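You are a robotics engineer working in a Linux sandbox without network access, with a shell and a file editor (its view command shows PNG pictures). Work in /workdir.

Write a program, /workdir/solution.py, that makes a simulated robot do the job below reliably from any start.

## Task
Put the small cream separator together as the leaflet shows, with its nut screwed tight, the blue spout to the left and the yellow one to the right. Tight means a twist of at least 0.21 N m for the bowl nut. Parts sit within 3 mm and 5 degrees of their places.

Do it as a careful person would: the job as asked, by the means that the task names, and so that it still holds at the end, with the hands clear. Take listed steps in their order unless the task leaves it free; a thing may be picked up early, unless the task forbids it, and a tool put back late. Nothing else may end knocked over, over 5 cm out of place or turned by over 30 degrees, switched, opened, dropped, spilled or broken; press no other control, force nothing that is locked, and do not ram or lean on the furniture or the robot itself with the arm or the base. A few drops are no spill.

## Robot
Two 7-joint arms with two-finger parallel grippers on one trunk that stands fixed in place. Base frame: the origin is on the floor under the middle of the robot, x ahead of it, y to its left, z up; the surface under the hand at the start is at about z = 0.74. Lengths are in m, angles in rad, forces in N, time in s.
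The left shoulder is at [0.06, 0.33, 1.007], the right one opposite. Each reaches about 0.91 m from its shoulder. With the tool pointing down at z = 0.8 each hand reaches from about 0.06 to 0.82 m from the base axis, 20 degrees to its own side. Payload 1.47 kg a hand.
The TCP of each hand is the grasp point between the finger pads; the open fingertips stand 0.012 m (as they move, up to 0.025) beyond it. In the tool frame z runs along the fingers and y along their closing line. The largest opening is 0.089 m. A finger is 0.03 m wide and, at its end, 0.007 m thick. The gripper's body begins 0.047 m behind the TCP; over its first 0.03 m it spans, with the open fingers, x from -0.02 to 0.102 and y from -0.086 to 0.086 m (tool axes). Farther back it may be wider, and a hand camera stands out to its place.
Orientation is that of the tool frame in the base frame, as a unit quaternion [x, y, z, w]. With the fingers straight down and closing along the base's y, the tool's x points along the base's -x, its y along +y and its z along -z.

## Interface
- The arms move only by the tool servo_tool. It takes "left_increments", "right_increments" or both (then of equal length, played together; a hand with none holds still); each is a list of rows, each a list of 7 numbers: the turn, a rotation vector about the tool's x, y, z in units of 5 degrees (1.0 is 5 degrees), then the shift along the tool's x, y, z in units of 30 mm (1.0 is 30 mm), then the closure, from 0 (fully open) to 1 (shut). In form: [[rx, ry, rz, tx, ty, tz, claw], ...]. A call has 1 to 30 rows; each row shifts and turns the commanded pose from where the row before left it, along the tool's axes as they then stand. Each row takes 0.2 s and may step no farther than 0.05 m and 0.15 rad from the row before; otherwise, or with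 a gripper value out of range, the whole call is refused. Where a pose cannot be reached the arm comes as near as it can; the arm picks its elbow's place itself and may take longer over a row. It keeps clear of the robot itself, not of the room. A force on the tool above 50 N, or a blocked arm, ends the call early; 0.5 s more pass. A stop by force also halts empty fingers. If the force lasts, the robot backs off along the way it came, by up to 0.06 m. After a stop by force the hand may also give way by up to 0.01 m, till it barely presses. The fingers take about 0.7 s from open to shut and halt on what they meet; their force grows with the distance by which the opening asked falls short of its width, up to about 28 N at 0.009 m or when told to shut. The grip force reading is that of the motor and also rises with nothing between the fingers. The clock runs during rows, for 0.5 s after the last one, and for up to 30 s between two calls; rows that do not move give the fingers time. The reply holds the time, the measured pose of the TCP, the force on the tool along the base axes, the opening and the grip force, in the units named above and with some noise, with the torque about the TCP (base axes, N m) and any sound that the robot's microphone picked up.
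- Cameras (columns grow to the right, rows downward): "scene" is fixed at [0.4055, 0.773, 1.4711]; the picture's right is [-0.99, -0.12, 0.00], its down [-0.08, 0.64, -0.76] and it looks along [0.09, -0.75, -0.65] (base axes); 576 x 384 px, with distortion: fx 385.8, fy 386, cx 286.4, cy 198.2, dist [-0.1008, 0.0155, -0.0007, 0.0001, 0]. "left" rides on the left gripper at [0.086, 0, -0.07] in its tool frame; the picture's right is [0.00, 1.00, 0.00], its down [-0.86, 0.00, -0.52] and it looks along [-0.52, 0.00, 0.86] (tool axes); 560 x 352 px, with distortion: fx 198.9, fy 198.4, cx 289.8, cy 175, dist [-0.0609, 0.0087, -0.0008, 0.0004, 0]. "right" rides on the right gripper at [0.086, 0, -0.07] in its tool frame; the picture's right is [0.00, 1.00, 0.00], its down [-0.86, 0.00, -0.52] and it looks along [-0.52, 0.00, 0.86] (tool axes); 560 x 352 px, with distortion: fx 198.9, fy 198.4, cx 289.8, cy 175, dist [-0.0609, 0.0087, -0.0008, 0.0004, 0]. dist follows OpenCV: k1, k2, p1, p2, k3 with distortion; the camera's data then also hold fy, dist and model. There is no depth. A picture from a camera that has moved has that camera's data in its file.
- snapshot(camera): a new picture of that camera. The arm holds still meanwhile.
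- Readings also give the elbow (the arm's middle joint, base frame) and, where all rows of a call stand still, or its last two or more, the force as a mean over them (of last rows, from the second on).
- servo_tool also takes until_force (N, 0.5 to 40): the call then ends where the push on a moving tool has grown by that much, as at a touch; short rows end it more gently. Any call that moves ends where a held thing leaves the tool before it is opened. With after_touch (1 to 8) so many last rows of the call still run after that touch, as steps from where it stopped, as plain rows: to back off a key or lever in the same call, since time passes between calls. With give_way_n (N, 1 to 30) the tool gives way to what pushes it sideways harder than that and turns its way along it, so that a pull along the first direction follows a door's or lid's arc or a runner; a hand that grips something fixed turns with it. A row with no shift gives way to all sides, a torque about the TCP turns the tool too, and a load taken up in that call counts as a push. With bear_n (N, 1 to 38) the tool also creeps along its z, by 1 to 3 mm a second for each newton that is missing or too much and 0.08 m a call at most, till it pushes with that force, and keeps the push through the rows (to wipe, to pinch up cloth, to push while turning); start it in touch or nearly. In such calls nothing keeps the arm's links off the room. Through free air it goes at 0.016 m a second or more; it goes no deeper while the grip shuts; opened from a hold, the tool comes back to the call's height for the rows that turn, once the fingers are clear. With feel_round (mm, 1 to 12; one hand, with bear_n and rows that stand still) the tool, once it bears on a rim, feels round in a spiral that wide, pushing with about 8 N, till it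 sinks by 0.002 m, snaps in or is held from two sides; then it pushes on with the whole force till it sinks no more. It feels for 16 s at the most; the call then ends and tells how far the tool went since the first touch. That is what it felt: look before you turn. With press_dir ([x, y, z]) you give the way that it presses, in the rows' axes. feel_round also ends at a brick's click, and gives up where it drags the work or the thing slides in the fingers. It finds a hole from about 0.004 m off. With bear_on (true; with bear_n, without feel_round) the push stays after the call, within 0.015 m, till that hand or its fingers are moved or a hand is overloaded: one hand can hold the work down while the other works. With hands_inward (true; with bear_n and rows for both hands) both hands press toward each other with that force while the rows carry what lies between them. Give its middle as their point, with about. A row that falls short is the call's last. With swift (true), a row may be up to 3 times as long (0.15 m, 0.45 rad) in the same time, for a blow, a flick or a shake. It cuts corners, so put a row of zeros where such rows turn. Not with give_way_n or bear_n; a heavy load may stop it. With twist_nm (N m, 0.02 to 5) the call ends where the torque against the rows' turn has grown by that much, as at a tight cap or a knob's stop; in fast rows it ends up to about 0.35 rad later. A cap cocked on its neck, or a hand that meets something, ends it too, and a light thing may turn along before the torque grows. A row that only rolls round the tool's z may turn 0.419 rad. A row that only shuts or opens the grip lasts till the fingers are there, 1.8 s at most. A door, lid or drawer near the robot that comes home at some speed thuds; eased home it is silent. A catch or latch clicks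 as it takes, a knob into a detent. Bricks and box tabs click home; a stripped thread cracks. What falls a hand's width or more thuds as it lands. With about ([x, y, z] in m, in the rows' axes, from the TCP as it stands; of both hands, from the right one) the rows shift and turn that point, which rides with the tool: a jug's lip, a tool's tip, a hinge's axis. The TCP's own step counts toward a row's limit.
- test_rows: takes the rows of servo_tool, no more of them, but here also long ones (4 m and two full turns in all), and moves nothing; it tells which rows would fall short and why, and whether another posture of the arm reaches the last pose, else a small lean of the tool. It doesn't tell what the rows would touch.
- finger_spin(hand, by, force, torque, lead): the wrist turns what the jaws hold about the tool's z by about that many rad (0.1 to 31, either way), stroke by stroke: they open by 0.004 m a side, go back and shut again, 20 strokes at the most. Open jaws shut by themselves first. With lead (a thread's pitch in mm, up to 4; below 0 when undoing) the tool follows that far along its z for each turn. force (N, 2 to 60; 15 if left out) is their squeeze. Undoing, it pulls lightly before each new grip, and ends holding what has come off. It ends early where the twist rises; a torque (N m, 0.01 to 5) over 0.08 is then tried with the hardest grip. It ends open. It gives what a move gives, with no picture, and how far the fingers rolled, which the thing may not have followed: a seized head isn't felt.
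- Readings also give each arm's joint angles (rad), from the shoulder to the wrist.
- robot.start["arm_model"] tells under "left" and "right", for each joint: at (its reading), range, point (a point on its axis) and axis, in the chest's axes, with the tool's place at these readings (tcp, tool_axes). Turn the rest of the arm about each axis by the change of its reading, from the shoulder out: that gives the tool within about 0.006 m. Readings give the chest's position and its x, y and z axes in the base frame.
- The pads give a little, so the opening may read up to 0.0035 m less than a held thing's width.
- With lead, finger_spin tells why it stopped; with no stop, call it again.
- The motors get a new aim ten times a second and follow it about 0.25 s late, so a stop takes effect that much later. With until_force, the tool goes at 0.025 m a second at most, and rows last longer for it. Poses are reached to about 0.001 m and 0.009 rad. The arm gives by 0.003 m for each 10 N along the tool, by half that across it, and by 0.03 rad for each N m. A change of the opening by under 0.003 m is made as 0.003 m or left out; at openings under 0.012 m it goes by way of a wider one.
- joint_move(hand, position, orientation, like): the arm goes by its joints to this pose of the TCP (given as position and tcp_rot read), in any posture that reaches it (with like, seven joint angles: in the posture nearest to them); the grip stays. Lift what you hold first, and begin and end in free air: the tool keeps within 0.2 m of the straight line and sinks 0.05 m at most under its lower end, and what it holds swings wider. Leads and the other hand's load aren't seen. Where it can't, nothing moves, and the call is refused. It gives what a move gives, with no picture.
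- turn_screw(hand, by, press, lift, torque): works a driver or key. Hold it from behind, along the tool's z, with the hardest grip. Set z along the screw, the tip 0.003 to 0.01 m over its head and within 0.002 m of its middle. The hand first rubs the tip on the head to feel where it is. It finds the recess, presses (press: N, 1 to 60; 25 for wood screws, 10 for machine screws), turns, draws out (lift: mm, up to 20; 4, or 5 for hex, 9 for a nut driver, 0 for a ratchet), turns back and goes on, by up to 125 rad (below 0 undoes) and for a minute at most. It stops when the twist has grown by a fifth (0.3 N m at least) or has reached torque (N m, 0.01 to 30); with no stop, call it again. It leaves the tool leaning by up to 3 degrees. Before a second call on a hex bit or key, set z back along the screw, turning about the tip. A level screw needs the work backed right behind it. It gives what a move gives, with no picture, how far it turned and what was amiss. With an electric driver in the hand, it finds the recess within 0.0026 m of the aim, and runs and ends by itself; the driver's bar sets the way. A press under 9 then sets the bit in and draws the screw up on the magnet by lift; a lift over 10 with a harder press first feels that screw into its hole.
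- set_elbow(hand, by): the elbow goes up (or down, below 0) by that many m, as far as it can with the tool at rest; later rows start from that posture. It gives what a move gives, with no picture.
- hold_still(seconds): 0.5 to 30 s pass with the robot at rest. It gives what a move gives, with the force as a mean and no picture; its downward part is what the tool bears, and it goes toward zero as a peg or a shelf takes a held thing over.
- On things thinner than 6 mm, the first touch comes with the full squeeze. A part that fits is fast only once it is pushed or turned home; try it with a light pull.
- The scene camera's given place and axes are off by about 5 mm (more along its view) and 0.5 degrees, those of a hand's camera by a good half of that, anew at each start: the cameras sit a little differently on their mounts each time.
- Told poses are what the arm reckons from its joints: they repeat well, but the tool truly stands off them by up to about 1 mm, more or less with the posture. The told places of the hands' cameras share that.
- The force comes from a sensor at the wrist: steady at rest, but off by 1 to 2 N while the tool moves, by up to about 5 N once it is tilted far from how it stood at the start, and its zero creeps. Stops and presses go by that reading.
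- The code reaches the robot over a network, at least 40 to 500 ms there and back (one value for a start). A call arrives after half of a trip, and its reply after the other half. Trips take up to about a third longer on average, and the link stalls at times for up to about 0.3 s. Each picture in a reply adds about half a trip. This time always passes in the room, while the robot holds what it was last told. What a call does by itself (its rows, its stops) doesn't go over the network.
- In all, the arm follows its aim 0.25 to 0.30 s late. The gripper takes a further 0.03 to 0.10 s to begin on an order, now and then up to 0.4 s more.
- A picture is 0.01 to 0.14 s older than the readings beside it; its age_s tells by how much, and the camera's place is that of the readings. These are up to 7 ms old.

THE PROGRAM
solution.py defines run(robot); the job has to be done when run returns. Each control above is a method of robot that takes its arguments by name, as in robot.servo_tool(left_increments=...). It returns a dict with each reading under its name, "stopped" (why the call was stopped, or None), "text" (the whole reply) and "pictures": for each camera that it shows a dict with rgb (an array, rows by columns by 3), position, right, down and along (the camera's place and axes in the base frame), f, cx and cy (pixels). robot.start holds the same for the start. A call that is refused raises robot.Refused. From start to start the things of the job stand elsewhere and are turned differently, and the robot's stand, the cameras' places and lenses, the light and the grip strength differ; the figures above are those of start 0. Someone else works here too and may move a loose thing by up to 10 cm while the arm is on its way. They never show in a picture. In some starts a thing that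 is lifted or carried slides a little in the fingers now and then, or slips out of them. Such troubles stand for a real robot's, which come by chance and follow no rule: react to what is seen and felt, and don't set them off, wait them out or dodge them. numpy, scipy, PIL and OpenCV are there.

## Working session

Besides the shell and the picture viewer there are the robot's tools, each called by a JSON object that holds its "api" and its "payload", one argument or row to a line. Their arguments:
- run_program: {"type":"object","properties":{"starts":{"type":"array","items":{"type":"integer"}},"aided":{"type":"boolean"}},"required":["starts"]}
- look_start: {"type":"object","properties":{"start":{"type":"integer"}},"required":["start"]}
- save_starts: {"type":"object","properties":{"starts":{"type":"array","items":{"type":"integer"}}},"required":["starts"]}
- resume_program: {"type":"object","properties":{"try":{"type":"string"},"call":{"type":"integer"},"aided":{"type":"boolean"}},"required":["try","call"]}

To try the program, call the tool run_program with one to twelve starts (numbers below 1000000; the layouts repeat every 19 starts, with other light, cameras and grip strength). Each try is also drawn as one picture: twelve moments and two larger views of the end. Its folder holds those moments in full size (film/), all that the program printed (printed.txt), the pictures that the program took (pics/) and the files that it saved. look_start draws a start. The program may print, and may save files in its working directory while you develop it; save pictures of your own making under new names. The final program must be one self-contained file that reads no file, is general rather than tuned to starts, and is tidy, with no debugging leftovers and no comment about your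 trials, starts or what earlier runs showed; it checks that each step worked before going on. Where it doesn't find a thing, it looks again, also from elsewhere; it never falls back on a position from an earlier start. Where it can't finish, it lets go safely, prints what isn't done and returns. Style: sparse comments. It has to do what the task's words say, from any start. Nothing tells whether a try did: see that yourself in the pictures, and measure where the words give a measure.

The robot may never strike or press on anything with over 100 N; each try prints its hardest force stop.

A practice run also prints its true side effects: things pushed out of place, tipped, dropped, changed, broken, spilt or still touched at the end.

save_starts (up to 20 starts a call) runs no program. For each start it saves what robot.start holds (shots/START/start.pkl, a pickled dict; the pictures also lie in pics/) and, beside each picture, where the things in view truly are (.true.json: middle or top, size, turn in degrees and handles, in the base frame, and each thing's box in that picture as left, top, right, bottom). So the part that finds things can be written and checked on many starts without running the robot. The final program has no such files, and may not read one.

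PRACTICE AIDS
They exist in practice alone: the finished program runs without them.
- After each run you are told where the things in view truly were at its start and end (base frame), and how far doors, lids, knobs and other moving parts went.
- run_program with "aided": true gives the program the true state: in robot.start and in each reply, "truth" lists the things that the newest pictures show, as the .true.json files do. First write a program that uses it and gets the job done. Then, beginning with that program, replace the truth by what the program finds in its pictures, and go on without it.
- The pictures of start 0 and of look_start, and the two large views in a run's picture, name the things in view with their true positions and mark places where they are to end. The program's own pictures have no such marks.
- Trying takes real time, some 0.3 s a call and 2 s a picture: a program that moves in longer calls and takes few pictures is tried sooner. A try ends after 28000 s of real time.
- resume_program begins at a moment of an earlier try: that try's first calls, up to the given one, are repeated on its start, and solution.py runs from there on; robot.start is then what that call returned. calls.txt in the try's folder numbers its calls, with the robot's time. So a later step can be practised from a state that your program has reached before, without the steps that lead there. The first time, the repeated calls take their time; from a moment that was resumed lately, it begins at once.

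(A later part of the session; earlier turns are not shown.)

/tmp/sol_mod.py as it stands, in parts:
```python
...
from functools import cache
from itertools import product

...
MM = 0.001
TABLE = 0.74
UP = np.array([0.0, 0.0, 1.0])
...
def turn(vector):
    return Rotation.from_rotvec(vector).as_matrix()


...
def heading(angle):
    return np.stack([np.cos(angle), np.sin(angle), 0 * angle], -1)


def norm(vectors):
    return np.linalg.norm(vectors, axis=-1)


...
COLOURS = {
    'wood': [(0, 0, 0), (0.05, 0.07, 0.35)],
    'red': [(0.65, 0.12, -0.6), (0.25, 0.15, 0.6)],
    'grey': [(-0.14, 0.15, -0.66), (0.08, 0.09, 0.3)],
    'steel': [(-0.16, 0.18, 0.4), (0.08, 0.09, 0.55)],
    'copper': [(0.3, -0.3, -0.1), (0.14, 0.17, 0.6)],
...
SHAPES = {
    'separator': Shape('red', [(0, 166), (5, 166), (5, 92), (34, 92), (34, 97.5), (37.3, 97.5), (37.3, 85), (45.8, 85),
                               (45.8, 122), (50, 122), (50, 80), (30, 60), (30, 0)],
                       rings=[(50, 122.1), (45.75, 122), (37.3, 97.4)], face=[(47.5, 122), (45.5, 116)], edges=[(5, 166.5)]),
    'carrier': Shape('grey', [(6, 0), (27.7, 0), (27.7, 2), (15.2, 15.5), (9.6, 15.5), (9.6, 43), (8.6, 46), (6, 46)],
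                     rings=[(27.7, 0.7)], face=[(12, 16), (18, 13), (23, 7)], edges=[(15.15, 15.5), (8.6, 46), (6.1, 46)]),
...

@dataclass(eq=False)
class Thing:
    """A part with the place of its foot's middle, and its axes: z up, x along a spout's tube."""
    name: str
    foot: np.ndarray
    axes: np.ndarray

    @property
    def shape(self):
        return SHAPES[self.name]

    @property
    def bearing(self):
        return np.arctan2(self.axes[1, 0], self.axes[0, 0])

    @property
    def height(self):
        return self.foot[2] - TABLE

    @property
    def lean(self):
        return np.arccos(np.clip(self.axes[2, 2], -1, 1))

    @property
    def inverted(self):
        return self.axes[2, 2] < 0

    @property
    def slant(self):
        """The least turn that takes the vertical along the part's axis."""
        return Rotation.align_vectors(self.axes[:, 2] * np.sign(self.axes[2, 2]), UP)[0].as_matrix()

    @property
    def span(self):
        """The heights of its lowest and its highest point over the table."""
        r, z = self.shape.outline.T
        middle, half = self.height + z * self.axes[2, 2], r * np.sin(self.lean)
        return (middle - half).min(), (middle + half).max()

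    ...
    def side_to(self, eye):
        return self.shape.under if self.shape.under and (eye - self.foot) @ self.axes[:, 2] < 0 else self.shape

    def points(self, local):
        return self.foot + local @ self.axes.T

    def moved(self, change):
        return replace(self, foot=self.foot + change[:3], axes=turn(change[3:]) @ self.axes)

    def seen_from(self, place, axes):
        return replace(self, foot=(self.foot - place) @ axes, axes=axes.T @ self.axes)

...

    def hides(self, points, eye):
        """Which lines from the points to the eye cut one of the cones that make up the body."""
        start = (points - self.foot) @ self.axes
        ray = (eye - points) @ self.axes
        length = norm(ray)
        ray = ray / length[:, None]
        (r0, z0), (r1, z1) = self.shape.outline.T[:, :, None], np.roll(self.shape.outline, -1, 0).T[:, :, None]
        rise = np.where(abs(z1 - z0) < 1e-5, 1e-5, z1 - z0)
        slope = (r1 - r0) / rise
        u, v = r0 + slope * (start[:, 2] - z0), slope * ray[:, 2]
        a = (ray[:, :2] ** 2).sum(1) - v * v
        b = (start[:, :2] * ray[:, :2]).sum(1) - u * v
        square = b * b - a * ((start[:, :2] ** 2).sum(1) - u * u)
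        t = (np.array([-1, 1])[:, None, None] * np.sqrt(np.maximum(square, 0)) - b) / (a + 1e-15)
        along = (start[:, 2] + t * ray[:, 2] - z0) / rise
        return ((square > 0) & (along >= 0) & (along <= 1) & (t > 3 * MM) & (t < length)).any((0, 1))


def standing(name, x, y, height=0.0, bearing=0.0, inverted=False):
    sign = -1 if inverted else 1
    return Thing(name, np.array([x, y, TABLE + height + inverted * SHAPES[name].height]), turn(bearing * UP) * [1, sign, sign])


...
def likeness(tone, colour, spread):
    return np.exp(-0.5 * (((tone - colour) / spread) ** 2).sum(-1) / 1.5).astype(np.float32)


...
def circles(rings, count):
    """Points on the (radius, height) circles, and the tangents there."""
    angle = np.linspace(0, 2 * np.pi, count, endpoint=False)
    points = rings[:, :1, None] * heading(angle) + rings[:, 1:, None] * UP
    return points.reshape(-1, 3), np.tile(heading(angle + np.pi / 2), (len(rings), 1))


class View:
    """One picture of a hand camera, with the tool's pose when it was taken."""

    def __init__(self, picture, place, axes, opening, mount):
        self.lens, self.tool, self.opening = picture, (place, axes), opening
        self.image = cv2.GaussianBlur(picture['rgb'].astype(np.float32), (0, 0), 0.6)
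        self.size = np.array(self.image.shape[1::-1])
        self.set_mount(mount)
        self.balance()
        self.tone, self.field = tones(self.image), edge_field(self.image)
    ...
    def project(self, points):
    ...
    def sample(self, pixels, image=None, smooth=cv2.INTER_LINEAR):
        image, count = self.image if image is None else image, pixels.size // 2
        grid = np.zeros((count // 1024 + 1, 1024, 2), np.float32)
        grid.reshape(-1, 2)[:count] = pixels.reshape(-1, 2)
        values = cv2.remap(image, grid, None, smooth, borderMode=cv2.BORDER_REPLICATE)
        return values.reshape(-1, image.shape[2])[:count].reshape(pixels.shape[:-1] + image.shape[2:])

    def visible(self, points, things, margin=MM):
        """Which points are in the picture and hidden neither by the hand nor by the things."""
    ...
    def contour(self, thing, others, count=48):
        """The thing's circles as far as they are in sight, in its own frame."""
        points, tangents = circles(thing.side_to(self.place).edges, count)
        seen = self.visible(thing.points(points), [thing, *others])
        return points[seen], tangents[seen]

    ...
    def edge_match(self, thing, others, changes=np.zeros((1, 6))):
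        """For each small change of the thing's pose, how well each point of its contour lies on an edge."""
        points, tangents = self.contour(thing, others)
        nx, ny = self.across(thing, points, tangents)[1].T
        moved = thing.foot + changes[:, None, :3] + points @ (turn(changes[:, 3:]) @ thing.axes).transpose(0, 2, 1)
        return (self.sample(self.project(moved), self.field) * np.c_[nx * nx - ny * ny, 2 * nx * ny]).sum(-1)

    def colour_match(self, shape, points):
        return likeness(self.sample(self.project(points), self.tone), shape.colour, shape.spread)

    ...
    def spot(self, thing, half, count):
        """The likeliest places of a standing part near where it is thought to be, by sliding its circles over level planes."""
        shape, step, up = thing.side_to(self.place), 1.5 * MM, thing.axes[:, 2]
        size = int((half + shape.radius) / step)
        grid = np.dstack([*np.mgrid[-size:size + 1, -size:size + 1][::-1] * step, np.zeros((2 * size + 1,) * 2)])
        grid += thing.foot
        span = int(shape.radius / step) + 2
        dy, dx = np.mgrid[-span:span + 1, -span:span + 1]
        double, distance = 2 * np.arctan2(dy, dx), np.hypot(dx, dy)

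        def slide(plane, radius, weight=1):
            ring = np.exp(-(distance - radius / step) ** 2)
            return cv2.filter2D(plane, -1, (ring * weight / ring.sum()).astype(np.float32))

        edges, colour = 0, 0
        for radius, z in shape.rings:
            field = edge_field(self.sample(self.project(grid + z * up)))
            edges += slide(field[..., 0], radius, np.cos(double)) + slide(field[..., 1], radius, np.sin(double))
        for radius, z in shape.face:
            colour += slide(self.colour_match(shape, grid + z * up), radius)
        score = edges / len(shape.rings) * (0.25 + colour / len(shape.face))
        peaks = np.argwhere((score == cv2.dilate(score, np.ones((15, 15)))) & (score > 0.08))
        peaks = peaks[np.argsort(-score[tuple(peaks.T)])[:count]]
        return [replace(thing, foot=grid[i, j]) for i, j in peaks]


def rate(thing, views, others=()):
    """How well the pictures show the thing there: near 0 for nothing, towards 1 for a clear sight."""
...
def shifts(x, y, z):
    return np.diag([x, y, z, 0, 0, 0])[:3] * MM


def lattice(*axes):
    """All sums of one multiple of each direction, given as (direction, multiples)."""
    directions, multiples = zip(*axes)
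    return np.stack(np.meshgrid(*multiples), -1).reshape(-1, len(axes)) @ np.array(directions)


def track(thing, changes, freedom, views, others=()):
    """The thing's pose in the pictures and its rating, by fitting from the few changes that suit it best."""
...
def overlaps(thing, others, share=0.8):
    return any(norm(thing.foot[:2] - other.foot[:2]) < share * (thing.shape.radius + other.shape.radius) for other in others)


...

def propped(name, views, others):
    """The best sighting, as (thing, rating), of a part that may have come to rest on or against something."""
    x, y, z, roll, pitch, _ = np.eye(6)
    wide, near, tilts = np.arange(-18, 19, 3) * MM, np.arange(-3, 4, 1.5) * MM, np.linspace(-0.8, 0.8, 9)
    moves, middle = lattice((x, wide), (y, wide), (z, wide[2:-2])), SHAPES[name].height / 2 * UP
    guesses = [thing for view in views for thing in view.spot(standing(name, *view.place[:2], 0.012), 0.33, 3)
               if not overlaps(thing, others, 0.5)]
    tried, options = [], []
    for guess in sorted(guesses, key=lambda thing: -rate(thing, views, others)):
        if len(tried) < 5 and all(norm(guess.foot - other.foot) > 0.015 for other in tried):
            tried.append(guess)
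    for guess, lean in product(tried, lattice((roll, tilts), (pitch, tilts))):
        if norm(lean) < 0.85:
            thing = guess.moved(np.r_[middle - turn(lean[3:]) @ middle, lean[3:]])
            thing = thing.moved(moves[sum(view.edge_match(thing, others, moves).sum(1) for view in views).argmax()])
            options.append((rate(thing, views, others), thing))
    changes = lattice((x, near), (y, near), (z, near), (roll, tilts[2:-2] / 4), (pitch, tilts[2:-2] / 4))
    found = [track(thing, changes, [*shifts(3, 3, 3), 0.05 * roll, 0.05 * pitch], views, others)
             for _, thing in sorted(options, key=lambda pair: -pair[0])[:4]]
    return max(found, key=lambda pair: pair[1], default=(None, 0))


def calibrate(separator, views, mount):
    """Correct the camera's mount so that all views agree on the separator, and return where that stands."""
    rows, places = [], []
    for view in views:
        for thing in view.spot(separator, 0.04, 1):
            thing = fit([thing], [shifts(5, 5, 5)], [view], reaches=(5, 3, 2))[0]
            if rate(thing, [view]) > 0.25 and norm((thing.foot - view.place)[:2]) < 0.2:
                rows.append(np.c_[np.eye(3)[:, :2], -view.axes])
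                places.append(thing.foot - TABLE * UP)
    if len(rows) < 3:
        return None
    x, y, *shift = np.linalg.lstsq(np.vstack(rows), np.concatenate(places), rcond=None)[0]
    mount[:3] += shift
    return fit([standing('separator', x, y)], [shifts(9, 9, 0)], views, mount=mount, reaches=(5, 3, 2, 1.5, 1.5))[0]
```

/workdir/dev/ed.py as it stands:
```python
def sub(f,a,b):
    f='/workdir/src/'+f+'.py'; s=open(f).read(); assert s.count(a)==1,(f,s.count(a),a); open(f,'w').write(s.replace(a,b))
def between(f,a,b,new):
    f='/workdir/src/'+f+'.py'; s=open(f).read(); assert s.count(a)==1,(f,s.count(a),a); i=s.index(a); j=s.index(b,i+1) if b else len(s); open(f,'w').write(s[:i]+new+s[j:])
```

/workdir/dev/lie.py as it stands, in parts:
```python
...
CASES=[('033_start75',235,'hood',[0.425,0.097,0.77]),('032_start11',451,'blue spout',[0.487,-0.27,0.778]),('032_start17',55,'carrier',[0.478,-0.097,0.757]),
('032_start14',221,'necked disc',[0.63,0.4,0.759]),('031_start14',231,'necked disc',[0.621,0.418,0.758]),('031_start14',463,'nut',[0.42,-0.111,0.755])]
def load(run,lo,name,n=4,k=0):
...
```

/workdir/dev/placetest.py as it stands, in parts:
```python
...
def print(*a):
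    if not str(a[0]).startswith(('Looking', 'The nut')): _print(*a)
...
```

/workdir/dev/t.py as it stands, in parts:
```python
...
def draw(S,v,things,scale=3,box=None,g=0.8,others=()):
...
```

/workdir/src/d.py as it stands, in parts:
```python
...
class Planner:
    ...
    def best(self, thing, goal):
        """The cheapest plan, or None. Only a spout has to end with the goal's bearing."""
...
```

View /workdir/v/lie.png

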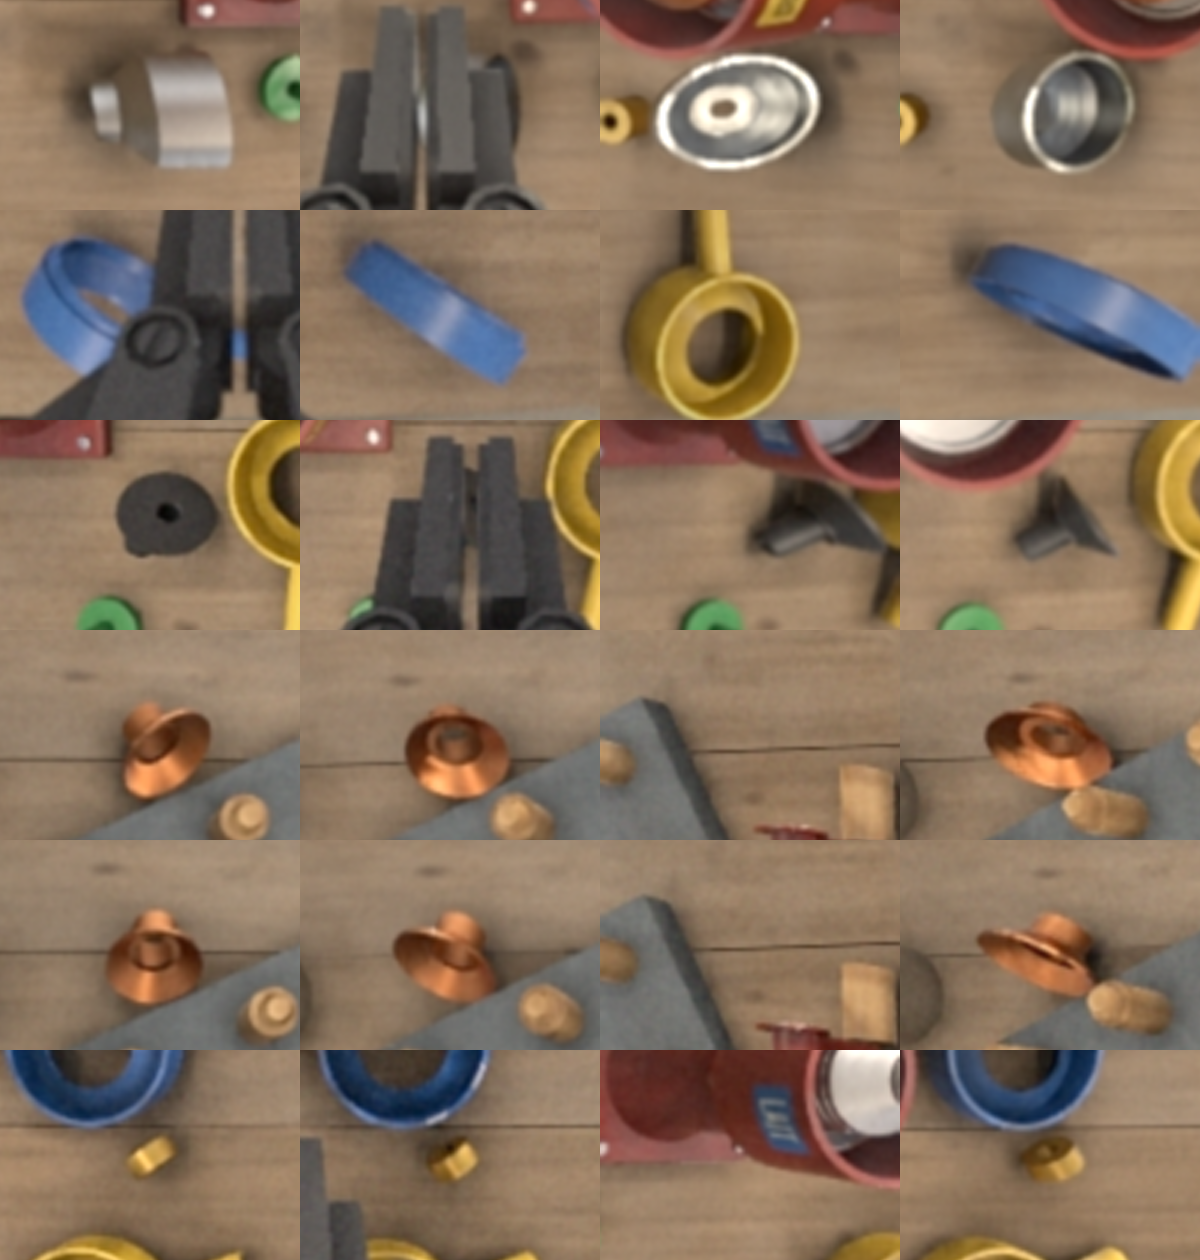

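```bash
cd /workdir; cat > dev/edit2.py <<'EOF'
import sys; sys.path.insert(0,'dev')
from ed import *
sub('a', """    @property
    def inverted(self):
        return self.axes[2, 2] < 0

    @property
    def slant(self):
        \"\"\"The least turn that takes the vertical along the part's axis.\"\"\"
        return Rotation.align_vectors(self.axes[:, 2] * np.sign(self.axes[2, 2]), UP)[0].as_matrix()
""", """    @property
    def leans_towards(self):
        return np.arctan2(self.axes[1, 2], self.axes[0, 2])

    @property
    def inverted(self):
        return self.lean > np.radians(145)

    @property
    def lying(self):
        return self.lean > np.radians(65) and not self.inverted

    @property
    def slant(self):
        \"\"\"The least turn that takes the vertical along the axis of a part that stands on either end.\"\"\"
        axis = UP if self.lying else self.axes[:, 2] * np.sign(self.axes[2, 2])
        return Rotation.align_vectors(axis, UP)[0].as_matrix()
""")
sub('a', """    def seen_from(self, place, axes):
""", """    def rested(self, x, y, lean, swing=0.0, height=0.0):
        \"\"\"The part tipped to this lean and swung about the vertical, with its middle over (x, y).\"\"\"
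        axes = turn(swing * UP) @ turn((lean - self.lean) * heading(self.leans_towards + np.pi / 2)) @ self.axes
        thing = replace(self, foot=np.array([x, y, TABLE]) - self.shape.height / 2 * axes[:, 2], axes=axes)
        return replace(thing, foot=thing.foot + (height - thing.span[0]) * UP)

    def seen_from(self, place, axes):
""")
sub('a', """

@dataclass(eq=False)
class Thing:""", """# The angles from the vertical, in degrees, at which a part that has fallen on its side comes to rest.
SIDE_LEANS = {'carrier': [113], 'necked disc': [116], 'hood': [90, 116], 'nut': [90], 'blue spout': [90], 'yellow spout': [90],
              'chamber': [123], 'float': [129]}


@dataclass(eq=False)
class Thing:""")
sub('b', """class View:
""", """def peaks(score, least, count):
    found = np.argwhere((score == cv2.dilate(score, np.ones((15, 15)))) & (score > least))
    return found[np.argsort(-score[tuple(found.T)])[:count]]


class View:
""")
sub('b', """        peaks = np.argwhere((score == cv2.dilate(score, np.ones((15, 15)))) & (score > 0.08))
        peaks = peaks[np.argsort(-score[tuple(peaks.T)])[:count]]
        return [replace(thing, foot=grid[i, j]) for i, j in peaks]
""", """        return [replace(thing, foot=grid[i, j]) for i, j in peaks(score, 0.08, count)]
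""")
between('b', "def propped(", "def calibrate(", '''def slanting_poses(name, views, others):
    """Poses in which the part may lean on something, at the places where its circles show best."""
    guesses = [thing for view in views for thing in view.spot(standing(name, *view.place[:2], 0.012), 0.33, 3)
               if not overlaps(thing, others, 0.5)]
    chosen, middle = [], SHAPES[name].height / 2 * UP
    for guess in sorted(guesses, key=lambda thing: -rate(thing, views, others)):
        if len(chosen) < 5 and all(norm(guess.foot - other.foot) > 0.015 for other in chosen):
            chosen.append(guess)
    leans = [np.array([roll, pitch, 0]) for roll, pitch in product(np.linspace(-0.8, 0.8, 9), repeat=2) if np.hypot(roll, pitch) < 0.85]
    return [guess.moved(np.r_[middle - turn(lean) @ middle, lean]) for guess, lean in product(chosen, leans)]


def lying_poses(name, views, others):
    """Poses in which the part may lie on its side, at the places where the pictures agree on a patch of its colour."""
    shape, step = SHAPES[name], 4 * MM
    grid = np.stack(np.broadcast_arrays(*np.ogrid[0.22:0.92:step, -0.66:0.66:step], TABLE + 0.8 * shape.radius), -1)
    seen = [view.visible(grid, others) for view in views]
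    match = sum(mask * view.colour_match(shape, grid) for view, mask in zip(views, seen)) / (sum(seen) + 1)
    near, around = (cv2.GaussianBlur(match, (0, 0), share * shape.radius / step) for share in (0.4, 1.2))
    return [standing(name, 0, 0).rested(*grid[i, j, :2], np.radians(lean), swing)
            for i, j in peaks(near - around, 0.03, 5) for lean in SIDE_LEANS.get(name, []) for swing in np.radians(np.arange(0, 360, 15))]


def likeliest(poses, views, others):
    """The best sighting, as (thing, rating), that can be had by fitting from these rough poses."""
    x, y, z, roll, pitch, yaw = np.eye(6)
    wide, near, tilts = np.arange(-18, 19, 3) * MM, np.arange(-3, 4, 1.5) * MM, np.linspace(-0.1, 0.1, 5)
    moves = lattice((x, wide), (y, wide), (z, wide[2:-2]))
    poses = [thing.moved(moves[sum(view.edge_match(thing, others, moves).sum(1) for view in views).argmax()]) for thing in poses]
    found = []
    for thing in sorted(poses, key=lambda thing: -rate(thing, views, others))[:4]:
        first, second = (np.r_[0, 0, 0, axis] for axis in thing.axes.T[:2])
        changes = lattice((x, near), (y, near), (z, near), (first, tilts), (second, tilts))
        found.append(track(thing, changes, [*shifts(3, 3, 3), 0.05 * first, 0.05 * second], views, others))
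    return max(found, key=lambda pair: pair[1], default=(None, 0))


''')
EOF
python dev/edit2.py; cat > dev/lie2.py <<'EOF'
from lie import *
rows=[]
for k,(run,lo,name,c) in enumerate(CASES):
    if len(sys.argv)>1 and str(k) not in sys.argv[1:]: continue
    for off in (0,4):
        V,o=load(run,lo,name,k=off); c=np.array(c)
        t0=time.time(); P=S.lying_poses(name,V,o); t1=time.time()
        mids=np.array([p.points(p.shape.height/2*S.UP) for p in P[::24*len(S.SIDE_LEANS[name])]])
        th,r=S.likeliest(P,V,o); mid=th.points(th.shape.height/2*S.UP)
        print(k,name,'blob dist',np.round(S.norm((mids-c)[:,:2])*1e3),'r %.2f'%r,'err',np.round((mid-c)*1e3),'lean %.0f tow %.0f low %.1f'%(np.degrees(th.lean),np.degrees(th.leans_towards),th.span[0]*1e3),'%.0f+%.0fs'%(t1-t0,time.time()-t1),flush=True)
        if not off: rows+=[draw(S,v,[th],scale=3,box=(c,100,70),others=o) for v in V]
cv2.imwrite('/workdir/v/lie.png',grid(rows,4))
EOF
timeout 570 python dev/lie2.py
```

```text
0 hood blob dist [387. 393. 471.  17. 526.] r 0.34 err [ 386. -274.  -13.] lean 125 tow 176 low -15.9 1+29s
0 hood blob dist [517.  17. 418. 410. 814.] r 0.30 err [  15. -435.  -14.] lean 93 tow 10 low -17.4 1+20s
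1 blue spout blob dist [ 40. 681. 584. 340.] r 0.40 err [13. 20. 10.] lean 90 tow 147 low -0.6 1+16s
1 blue spout blob dist [ 40. 680. 588. 324.] r 0.38 err [13. 20. 10.] lean 90 tow 147 low -1.0 1+12s
2 carrier blob dist [  7. 240. 192. 757. 329.] r 0.31 err [-143.  158.    1.] lean 123 tow -1 low -1.3 2+12s
2 carrier blob dist [  7. 811. 700. 610. 150.] r 0.25 err [-150.  606.  -10.] lean 112 tow 1 low -10.2 1+12s
3 necked disc blob dist [ 18. 300. 125. 153. 182.] r 0.40 err [-2. -1.  0.] lean 116 tow 25 low 0.1 1+12s
3 necked disc blob dist [ 22. 121. 300. 149.  93.] r 0.41 err [-3. -0.  1.] lean 116 tow 28 low 1.0 1+13s
4 necked disc blob dist [ 17. 317. 142.  74. 156.] r 0.35 err [-2. -0.  1.] lean 116 tow -5 low -0.1 1+11s
4 necked disc blob dist [ 21. 138. 156.  74. 316.] r 0.39 err [-3.  0.  2.] lean 115 tow -6 low 0.3 1+12s
5 nut blob dist [513. 557. 442.  86. 439.] r 0.43 err [-79. -21.  -7.] lean 103 tow 21 low -8.0 1+11s
5 nut blob dist [513. 562. 443.  82. 375.] r 0.54 err [-71. -38.  -3.] lean 108 tow 21 low -4.2 1+12s
```

```bash
cd /workdir; cat > dev/edit3.py <<'EOF'
import sys; sys.path.insert(0,'dev')
from ed import *
sub('a', """    def hides(self, points, eye):
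""", """    def limbs(self, eye):
        \"\"\"Points, 3 mm apart, and tangents of the straight lines that bound the body's cones as the eye sees them.\"\"\"
        x, y, z = (eye - self.foot) @ self.axes
        points, tangents = [np.zeros((0, 3))], [np.zeros((0, 3))]
        for (r0, z0), (r1, z1) in pairwise(self.shape.outline):
            slope = (r1 - r0) / (z1 - z0) if z1 > z0 else np.inf
            cosine = (r0 + slope * (z - z0)) / np.hypot(x, y)
            for side in (1, -1) if abs(cosine) < 1 else ():
                outward = heading(np.arctan2(y, x) + side * np.arccos(cosine))
                along = np.arange(MM, z1 - z0, 3 * MM / np.hypot(1, slope))[:, None]
                points.append((r0 + 0.2 * MM + slope * along) * outward + (z0 + along) * UP)
                tangents.append(np.tile(slope * outward + UP, (len(along), 1)))
        return np.concatenate(points), np.concatenate(tangents)

    def hides(self, points, eye):
""")
sub('a', "from itertools import product", "from itertools import pairwise, product")
sub('b', """        \"\"\"The thing's circles as far as they are in sight, in its own frame.\"\"\"
        points, tangents = circles(thing.side_to(self.place).edges, count)
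""", """        \"\"\"The thing's circles, and its flanks if it is lying, as far as they are in sight, in its own frame.\"\"\"
        points, tangents = circles(thing.side_to(self.place).edges, count)
        if thing.lying:
            points, tangents = map(np.concatenate, zip((points, tangents), thing.limbs(self.place)))
""")
between('b', "def lying_poses(", "def calibrate(", '''def lying_poses(name, views, others):
    """Poses in which the part may lie on its side, at the places where the pictures agree on a patch of its colour."""
    shape, step = SHAPES[name], 4 * MM
    grid = np.stack(np.broadcast_arrays(*np.ogrid[0.22:0.92:step, -0.66:0.66:step], TABLE + 0.8 * shape.radius), -1)
    match = count = 0
    for view in views:
        seen, tone = view.visible(grid, others), view.sample(view.project(grid), view.tone)
        match += seen * np.maximum(0, likeness(tone, shape.colour, shape.spread) - likeness(tone, *COLOURS['wood']))
        count += seen
    near, around = (cv2.GaussianBlur(match / (count + 1), (0, 0), share * shape.radius / step) for share in (0.4, 1.2))
    return [standing(name, 0, 0).rested(*grid[i, j, :2], np.radians(lean), swing)
            for i, j in peaks(near - around, 0.02, 8) for lean in SIDE_LEANS.get(name, []) for swing in np.radians(np.arange(0, 360, 15))]


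def likeliest(poses, views, others):
    """The best sighting, as (thing, rating), that can be had by fitting from these rough poses."""
    x, y, z = np.eye(6)[:3]
    wide, near, tilts = np.arange(-18, 19, 3) * MM, np.arange(-3, 4, 1.5) * MM, np.linspace(-0.1, 0.1, 5)
    moves = lattice((x, wide), (y, wide), (z, np.arange(0, 16, 3) * MM))
    poses = [thing.moved(moves[sum(view.edge_match(thing, others, moves).sum(1) for view in views).argmax()]) for thing in poses]
    found = []
    for thing in sorted(poses, key=lambda thing: -rate(thing, views, others))[:4]:
        first, second = (np.r_[0, 0, 0, axis] for axis in thing.axes.T[:2])
        changes = lattice((x, near), (y, near), (z, near), (first, tilts), (second, tilts))
        found.append(track(thing, changes, [*shifts(3, 3, 3), 0.05 * first, 0.05 * second], views, others))
    global FOUND; FOUND = found
    return max(found, key=lambda pair: pair[1], default=(None, 0))


''')
EOF
python dev/edit3.py; python --version; cat > dev/lie2.py <<'EOF'
from lie import *
rows=[]
for k,(run,lo,name,c) in enumerate(CASES):
    if len(sys.argv)>1 and str(k) not in sys.argv[1:]: continue
    for off in (0,4):
        V,o=load(run,lo,name,k=off); c=np.array(c)
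        t0=time.time(); P=S.lying_poses(name,V,o); t1=time.time()
        mid=lambda p:p.points(p.shape.height/2*S.UP)
        mids=np.array([mid(p) for p in P[::24*len(S.SIDE_LEANS[name])]])
        near=lambda p:S.norm((mid(p)-c)[:2])<0.045
        print(k,name,'blob dist',np.round(S.norm((mids-c)[:,:2])*1e3))
        for tag,Q in (('true',[p for p in P if near(p)]),('false',[p for p in P if not near(p)])):
            if not Q: continue
            th,r=S.likeliest(Q,V,o)
            e=np.concatenate([v.edge_match(th,o)[0] for v in V])
            print('   ',tag,'r %.2f'%r,'edge %.2f n %d'%(e.mean(),len(e)),'err',np.round((mid(th)-c)*1e3),'lean %.0f tow %.0f low %.1f'%(np.degrees(th.lean),np.degrees(th.leans_towards),th.span[0]*1e3),'%.0fs'%(time.time()-t1),flush=True)
            if not off: rows+=[draw(S,v,[th],scale=2,box=(mid(th),75,70),others=o) for v in V]
    rows+=[rows[0]*0]*(-len(rows)%8)
cv2.imwrite('/workdir/v/lie.png',grid(rows,8))
EOF
timeout 570 python dev/lie2.py
```

```text
Python 3.13.15
0 hood blob dist [387. 393. 469.  17. 526. 553. 418. 398.]
    true r 0.32 edge 0.67 n 465 err [-0.  1.  0.] lean 118 tow 100 low -1.1 9s
    false r 0.30 edge 0.45 n 481 err [397.  -9.   1.] lean 125 tow 176 low -2.4 38s
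0 hood blob dist [517.  21. 418. 414. 814. 209. 757. 332.]
    true r 0.19 edge 0.25 n 675 err [  5. -18.   8.] lean 92 tow -165 low 5.1 8s
    false r 0.29 edge 0.47 n 492 err [  14. -428.    5.] lean 87 tow 2 low 0.8 31s
1 blue spout blob dist [ 40. 681. 584. 336.]
    true r 0.40 edge 0.62 n 424 err [13. 19. 11.] lean 90 tow 148 low -0.1 5s
    false r 0.08 edge 0.29 n 371 err [312. -60.  20.] lean 92 tow -61 low 8.5 14s
1 blue spout blob dist [ 40. 680. 588. 324. 312. 563.]
    true r 0.38 edge 0.63 n 378 err [13. 19. 10.] lean 90 tow 147 low -1.0 4s
    false r 0.09 edge 0.34 n 252 err [301. -90.  19.] lean 88 tow 117 low 7.7 15s
2 carrier blob dist [  7. 757. 240. 189. 345. 329. 757. 465.]
    true r 0.22 edge 0.34 n 334 err [10.  2. 11.] lean 112 tow 2 low 9.8 5s
    false r 0.26 edge 0.46 n 264 err [-135.  137.   14.] lean 121 tow 1 low 11.6 17s
2 carrier blob dist [  7. 610. 700. 150. 349. 420. 755. 401.]
    true r 0.19 edge 0.30 n 386 err [  2. -12.  -3.] lean 116 tow -100 low -3.4 6s
    false r 0.21 edge 0.40 n 342 err [-138.  572.   18.] lean 112 tow 2 low 16.7 21s
3 necked disc blob dist [ 18. 300. 182. 125. 151. 166.  93. 409.]
    true r 0.40 edge 0.58 n 262 err [-1. -1.  0.] lean 117 tow 25 low -0.1 4s
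    false r 0.11 edge 0.29 n 395 err [ -44. -297.    0.] lean 115 tow 91 low -0.1 20s
3 necked disc blob dist [ 22. 300. 121. 153. 182.  93. 162. 412.]
    true r 0.40 edge 0.61 n 236 err [-3. -0.  1.] lean 116 tow 28 low 1.1 4s
    false r 0.10 edge 0.27 n 350 err [ -51. -297.   -1.] lean 116 tow 100 low -1.5 20s
4 necked disc blob dist [ 17. 317. 142. 194. 154.  74. 156.  79.]
    true r 0.34 edge 0.51 n 271 err [-2. -0.  2.] lean 115 tow -5 low 0.1 4s
    false r 0.12 edge 0.29 n 395 err [ -35. -315.   -0.] lean 114 tow 91 low -1.9 19s
4 necked disc blob dist [ 21. 138. 313. 156.  74. 194.  79. 154.]
    true r 0.38 edge 0.57 n 265 err [-3.  0.  1.] lean 115 tow -6 low 0.1 4s
    false r 0.11 edge 0.31 n 326 err [ -35. -321.   14.] lean 120 tow -0 low 12.5 19s
5 nut blob dist [ 84.  10. 275. 513. 561. 442. 439.  70.]
    true r 0.41 edge 0.55 n 291 err [0. 2. 0.] lean 93 tow -146 low 0.4 4s
    false r 0.35 edge 0.44 n 384 err [-68. -34.  14.] lean 102 tow 20 low 12.8 19s
5 nut blob dist [ 82.   9. 277. 513. 562. 443.  67. 375.]
    true r 0.35 edge 0.49 n 290 err [2. 2. 0.] lean 99 tow -146 low -0.4 4s
    false r 0.58 edge 0.68 n 337 err [-58.  40.   4.] lean 95 tow -3 low 3.8 17s
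```

View /workdir/v/lie.png

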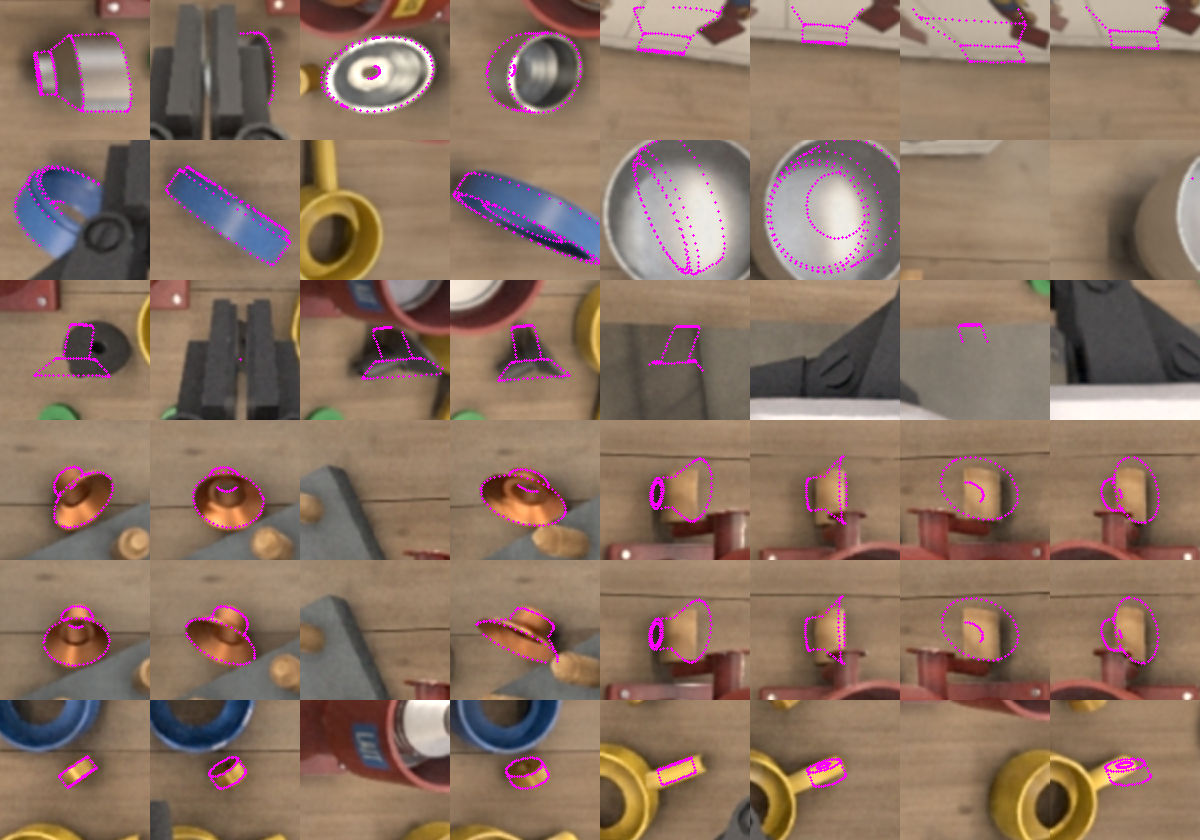

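```bash
cd /workdir; cat > dev/edit4.py <<'EOF'
import sys; sys.path.insert(0,'dev')
from ed import *
between('b', "def slanting_poses(", "def calibrate(", '''def settle(thing, views, others):
    """The pose and rating of a part whose place and lean are roughly known."""
    x, y, z = np.eye(6)[:3]
    roll, pitch = (np.r_[0, 0, 0, axis] for axis in thing.axes.T[:2])
    near, tilts = np.arange(-3, 4, 1.5) * MM, np.linspace(-0.1, 0.1, 5)
    changes = lattice((x, near), (y, near), (z, near), (roll, tilts), (pitch, tilts))
    return track(thing, changes, [*shifts(3, 3, 3), 0.05 * roll, 0.05 * pitch], views, others)


def propped(name, views, others):
    """Sightings, as (thing, rating), of a part that may have come to rest on or against something."""
    x, y, z, roll, pitch, _ = np.eye(6)
    wide, tilts = np.arange(-18, 19, 3) * MM, np.linspace(-0.8, 0.8, 9)
    moves, middle = lattice((x, wide), (y, wide), (z, wide[2:-2])), SHAPES[name].height / 2 * UP
    guesses = [thing for view in views for thing in view.spot(standing(name, *view.place[:2], 0.012), 0.33, 3)
               if not overlaps(thing, others, 0.5)]
    chosen, poses = [], []
    for guess in sorted(guesses, key=lambda thing: -rate(thing, views, others)):
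        if len(chosen) < 5 and all(norm(guess.foot - other.foot) > 0.015 for other in chosen):
            chosen.append(guess)
    for guess, lean in product(chosen, lattice((roll, tilts), (pitch, tilts))):
        if norm(lean) < 0.85:
            thing = guess.moved(np.r_[middle - turn(lean[3:]) @ middle, lean[3:]])
            poses.append(thing.moved(moves[sum(view.edge_match(thing, others, moves).sum(1) for view in views).argmax()]))
    return [settle(thing, views, others) for thing in sorted(poses, key=lambda thing: -rate(thing, views, others))[:4]]


def stencil(thing, eye, middle, step, span):
    """Weights on a level grid round middle: above zero where the eye sees the thing, below in a band outside it."""
    rays = thing.points(circles(thing.shape.outline, 24)[0]) - eye
    cells = ((eye + rays * (middle[2] - eye[2]) / rays[:, 2:] - middle)[:, 1::-1] / step + span).round().astype(np.int32)
    inside = np.zeros((2 * span + 1,) * 2, np.float32)
    for pair in pairwise(cells.reshape(-1, 24, 2)):
        cv2.fillConvexPoly(inside, cv2.convexHull(np.vstack(pair)), 1)
    band = cv2.dilate(inside, np.ones((7, 7))) - inside
    return inside / inside.sum() - band / band.sum()


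def fallen(name, views, others):
    """Sightings, as (thing, rating), of a part that may lie on its side, from patches of its colour and shape."""
    shape, step, reach = SHAPES[name], 2 * MM, 12
    span = int(2.5 * shape.radius / step)
    grid = np.stack(np.broadcast_arrays(*np.ogrid[0.22:0.92:step, -0.66:0.66:step], TABLE + 0.8 * shape.radius), -1)
    masks, maps = [view.visible(grid, others) for view in views], []
    for view, mask in zip(views, masks):
        tone = view.sample(view.project(grid), view.tone)
        own, wood = likeness(tone, shape.colour, shape.spread), likeness(tone, *COLOURS['wood'])
        maps.append(mask * (own - wood) / (own + wood + 0.02))
    count = sum(masks) + 0.5
    near, around = (cv2.GaussianBlur(np.maximum(sum(maps) / count, 0), (0, 0), share * shape.radius / step) for share in (0.4, 1.2))
    options = []
    for i, j in peaks(near - around, 0.02, 12):
        patches = [np.pad(plane, span + reach)[i:, j:][:2 * (span + reach) + 1, :2 * (span + reach) + 1] for plane in maps]
        for lean, swing in product(np.radians(SIDE_LEANS.get(name, [])), np.radians(np.arange(0, 360, 10))):
            thing = standing(name, 0, 0).rested(*grid[i, j, :2], lean, swing)
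            match = sum(cv2.matchTemplate(patch, stencil(thing, view.place, grid[i, j], step, span), cv2.TM_CCORR)
                        for view, patch in zip(views, patches))
            shift = (np.array(np.unravel_index(match.argmax(), match.shape)) - reach) * step
            options.append((match.max() / max(count[i, j], 2.5), thing.moved(np.r_[shift, 0, 0, 0, 0])))
    global OPTIONS; OPTIONS = options


''')
EOF
python dev/edit4.py; cat > dev/lie2.py <<'EOF'
from lie import *
rows=[]
for k,(run,lo,name,c) in enumerate(CASES):
    if len(sys.argv)>1 and str(k) not in sys.argv[1:]: continue
    for off in (0,4):
        V,o=load(run,lo,name,k=off); c=np.array(c)
        t0=time.time(); S.fallen(name,V,o); t1=time.time()
        mid=lambda p:p.points(p.shape.height/2*S.UP)
        near=lambda p:S.norm((mid(p)-c)[:2])<0.045
        print(k,name,'%.0fs'%(t1-t0))
        for tag,Q in (('true',[p for p in S.OPTIONS if near(p[1])]),('false',[p for p in S.OPTIONS if not near(p[1])])):
            if not Q: continue
            m,th0=max(Q,key=lambda p:p[0]); th,r=S.settle(th0,V,o)
            e=np.concatenate([v.edge_match(th,o)[0] for v in V])
            print('   ',tag,'match %.2f r %.2f'%(m,r),'edge %.2f'%(e.mean()),'err',np.round((mid(th0)-c)*1e3),np.round((mid(th)-c)*1e3),'lean %.0f tow %.0f>%.0f low %.1f'%(np.degrees(th.lean),np.degrees(th0.leans_towards),np.degrees(th.leans_towards),th.span[0]*1e3),flush=True)
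            if not off: rows+=[draw(S,v,[th],scale=2,box=(mid(th),75,70),others=o) for v in V]
    rows+=[rows[0]*0]*(-len(rows)%8)
cv2.imwrite('/workdir/v/lie.png',grid(rows,8))
EOF
timeout 570 python dev/lie2.py
```

```text
0 hood 8s
    true match 1.24 r 0.32 edge 0.66 err [-3. -1.  1.] [-0.  1.  0.] lean 118 tow 100>99 low -1.1
    false match 0.75 r 0.11 edge 0.29 err [  17. -417.    1.] [  16. -421.   -3.] lean 121 tow -50>-57 low -5.1
0 hood 9s
    true match 1.19 r 0.17 edge 0.56 err [-1. -1.  1.] [-0.  0.  0.] lean 117 tow 100>100 low -1.0
    false match 0.69 r 0.12 edge 0.21 err [  -3. -409.    1.] [  -3. -413.   -2.] lean 117 tow -20>-21 low -2.7
1 blue spout 9s
    true match 1.08 r 0.40 edge 0.63 err [13. 20. 11.] [13. 19. 11.] lean 90 tow 150>148 low -0.2
    false match 0.63 r 0.03 edge 0.05 err [23. 40. 11.] [21. 38. 11.] lean 90 tow -160>-161 low 0.2
1 blue spout 8s
    true match 0.89 r 0.38 edge 0.63 err [13. 22. 11.] [13. 19. 10.] lean 90 tow 140>148 low -1.0
    false match 0.61 r 0.07 edge 0.10 err [23. 42. 11.] [23. 45. 16.] lean 92 tow -160>-159 low 4.9
2 carrier 9s
    true match 1.07 r 0.20 edge 0.46 err [-2. -1.  0.] [-1. -1. -1.] lean 114 tow 130>131 low -0.9
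    false match 0.67 r 0.05 edge 0.14 err [244. 295.   0.] [248. 288.   2.] lean 120 tow 170>173 low -0.1
2 carrier 8s
    true match 1.32 r 0.18 edge 0.39 err [0. 1. 0.] [ 1.  1. -2.] lean 114 tow 130>128 low -2.0
    false match 0.61 r 0.03 edge 0.07 err [128. 287.   0.] [133. 291.  -0.] lean 121 tow -120>-114 low -2.7
3 necked disc 8s
    true match 1.09 r 0.40 edge 0.58 err [-2.  0.  0.] [-2. -1.  0.] lean 116 tow 30>25 low 0.2
    false match 0.59 r 0.07 edge 0.21 err [-332. -238.    0.] [-335. -239.   -3.] lean 122 tow -0>2 low -3.5
3 necked disc 7s
    true match 1.03 r 0.40 edge 0.62 err [0. 0. 0.] [-2. -1. -0.] lean 116 tow 20>24 low -0.2
    false match 0.70 r 0.09 edge 0.26 err [-334. -234.    0.] [-340. -234.   -7.] lean 119 tow -0>-5 low -7.0
4 necked disc 8s
    true match 1.13 r 0.34 edge 0.51 err [-1.  0.  1.] [-2. -0.  1.] lean 115 tow -0>-5 low 0.0
    false match 0.63 r 0.05 edge 0.17 err [-185. -370.    1.] [-184. -370.   -9.] lean 121 tow -130>-129 low -10.8
4 necked disc 6s
    true match 1.07 r 0.38 edge 0.56 err [-1.  0.  1.] [-3.  0.  1.] lean 115 tow -10>-6 low 0.1
    false match 0.60 r 0.05 edge 0.18 err [-267. -558.    1.] [-266. -556.    5.] lean 116 tow 20>21 low 4.2
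5 nut 5s
    true match 0.72 r 0.13 edge 0.44 err [ 0.  1. -0.] [0. 1. 0.] lean 88 tow 40>34 low 0.5
    false match 0.60 r 0.39 edge 0.49 err [-68. -41.  -0.] [-71. -39.  -2.] lean 103 tow 10>18 low -2.8
5 nut 6s
    true match 0.77 r 0.16 edge 0.45 err [ 0.  1. -0.] [ 1.  0. -2.] lean 90 tow 50>36 low -1.5
    false match 0.62 r 0.06 edge 0.10 err [176. 211.  -0.] [177. 209.   3.] lean 84 tow 170>164 low 2.7
```

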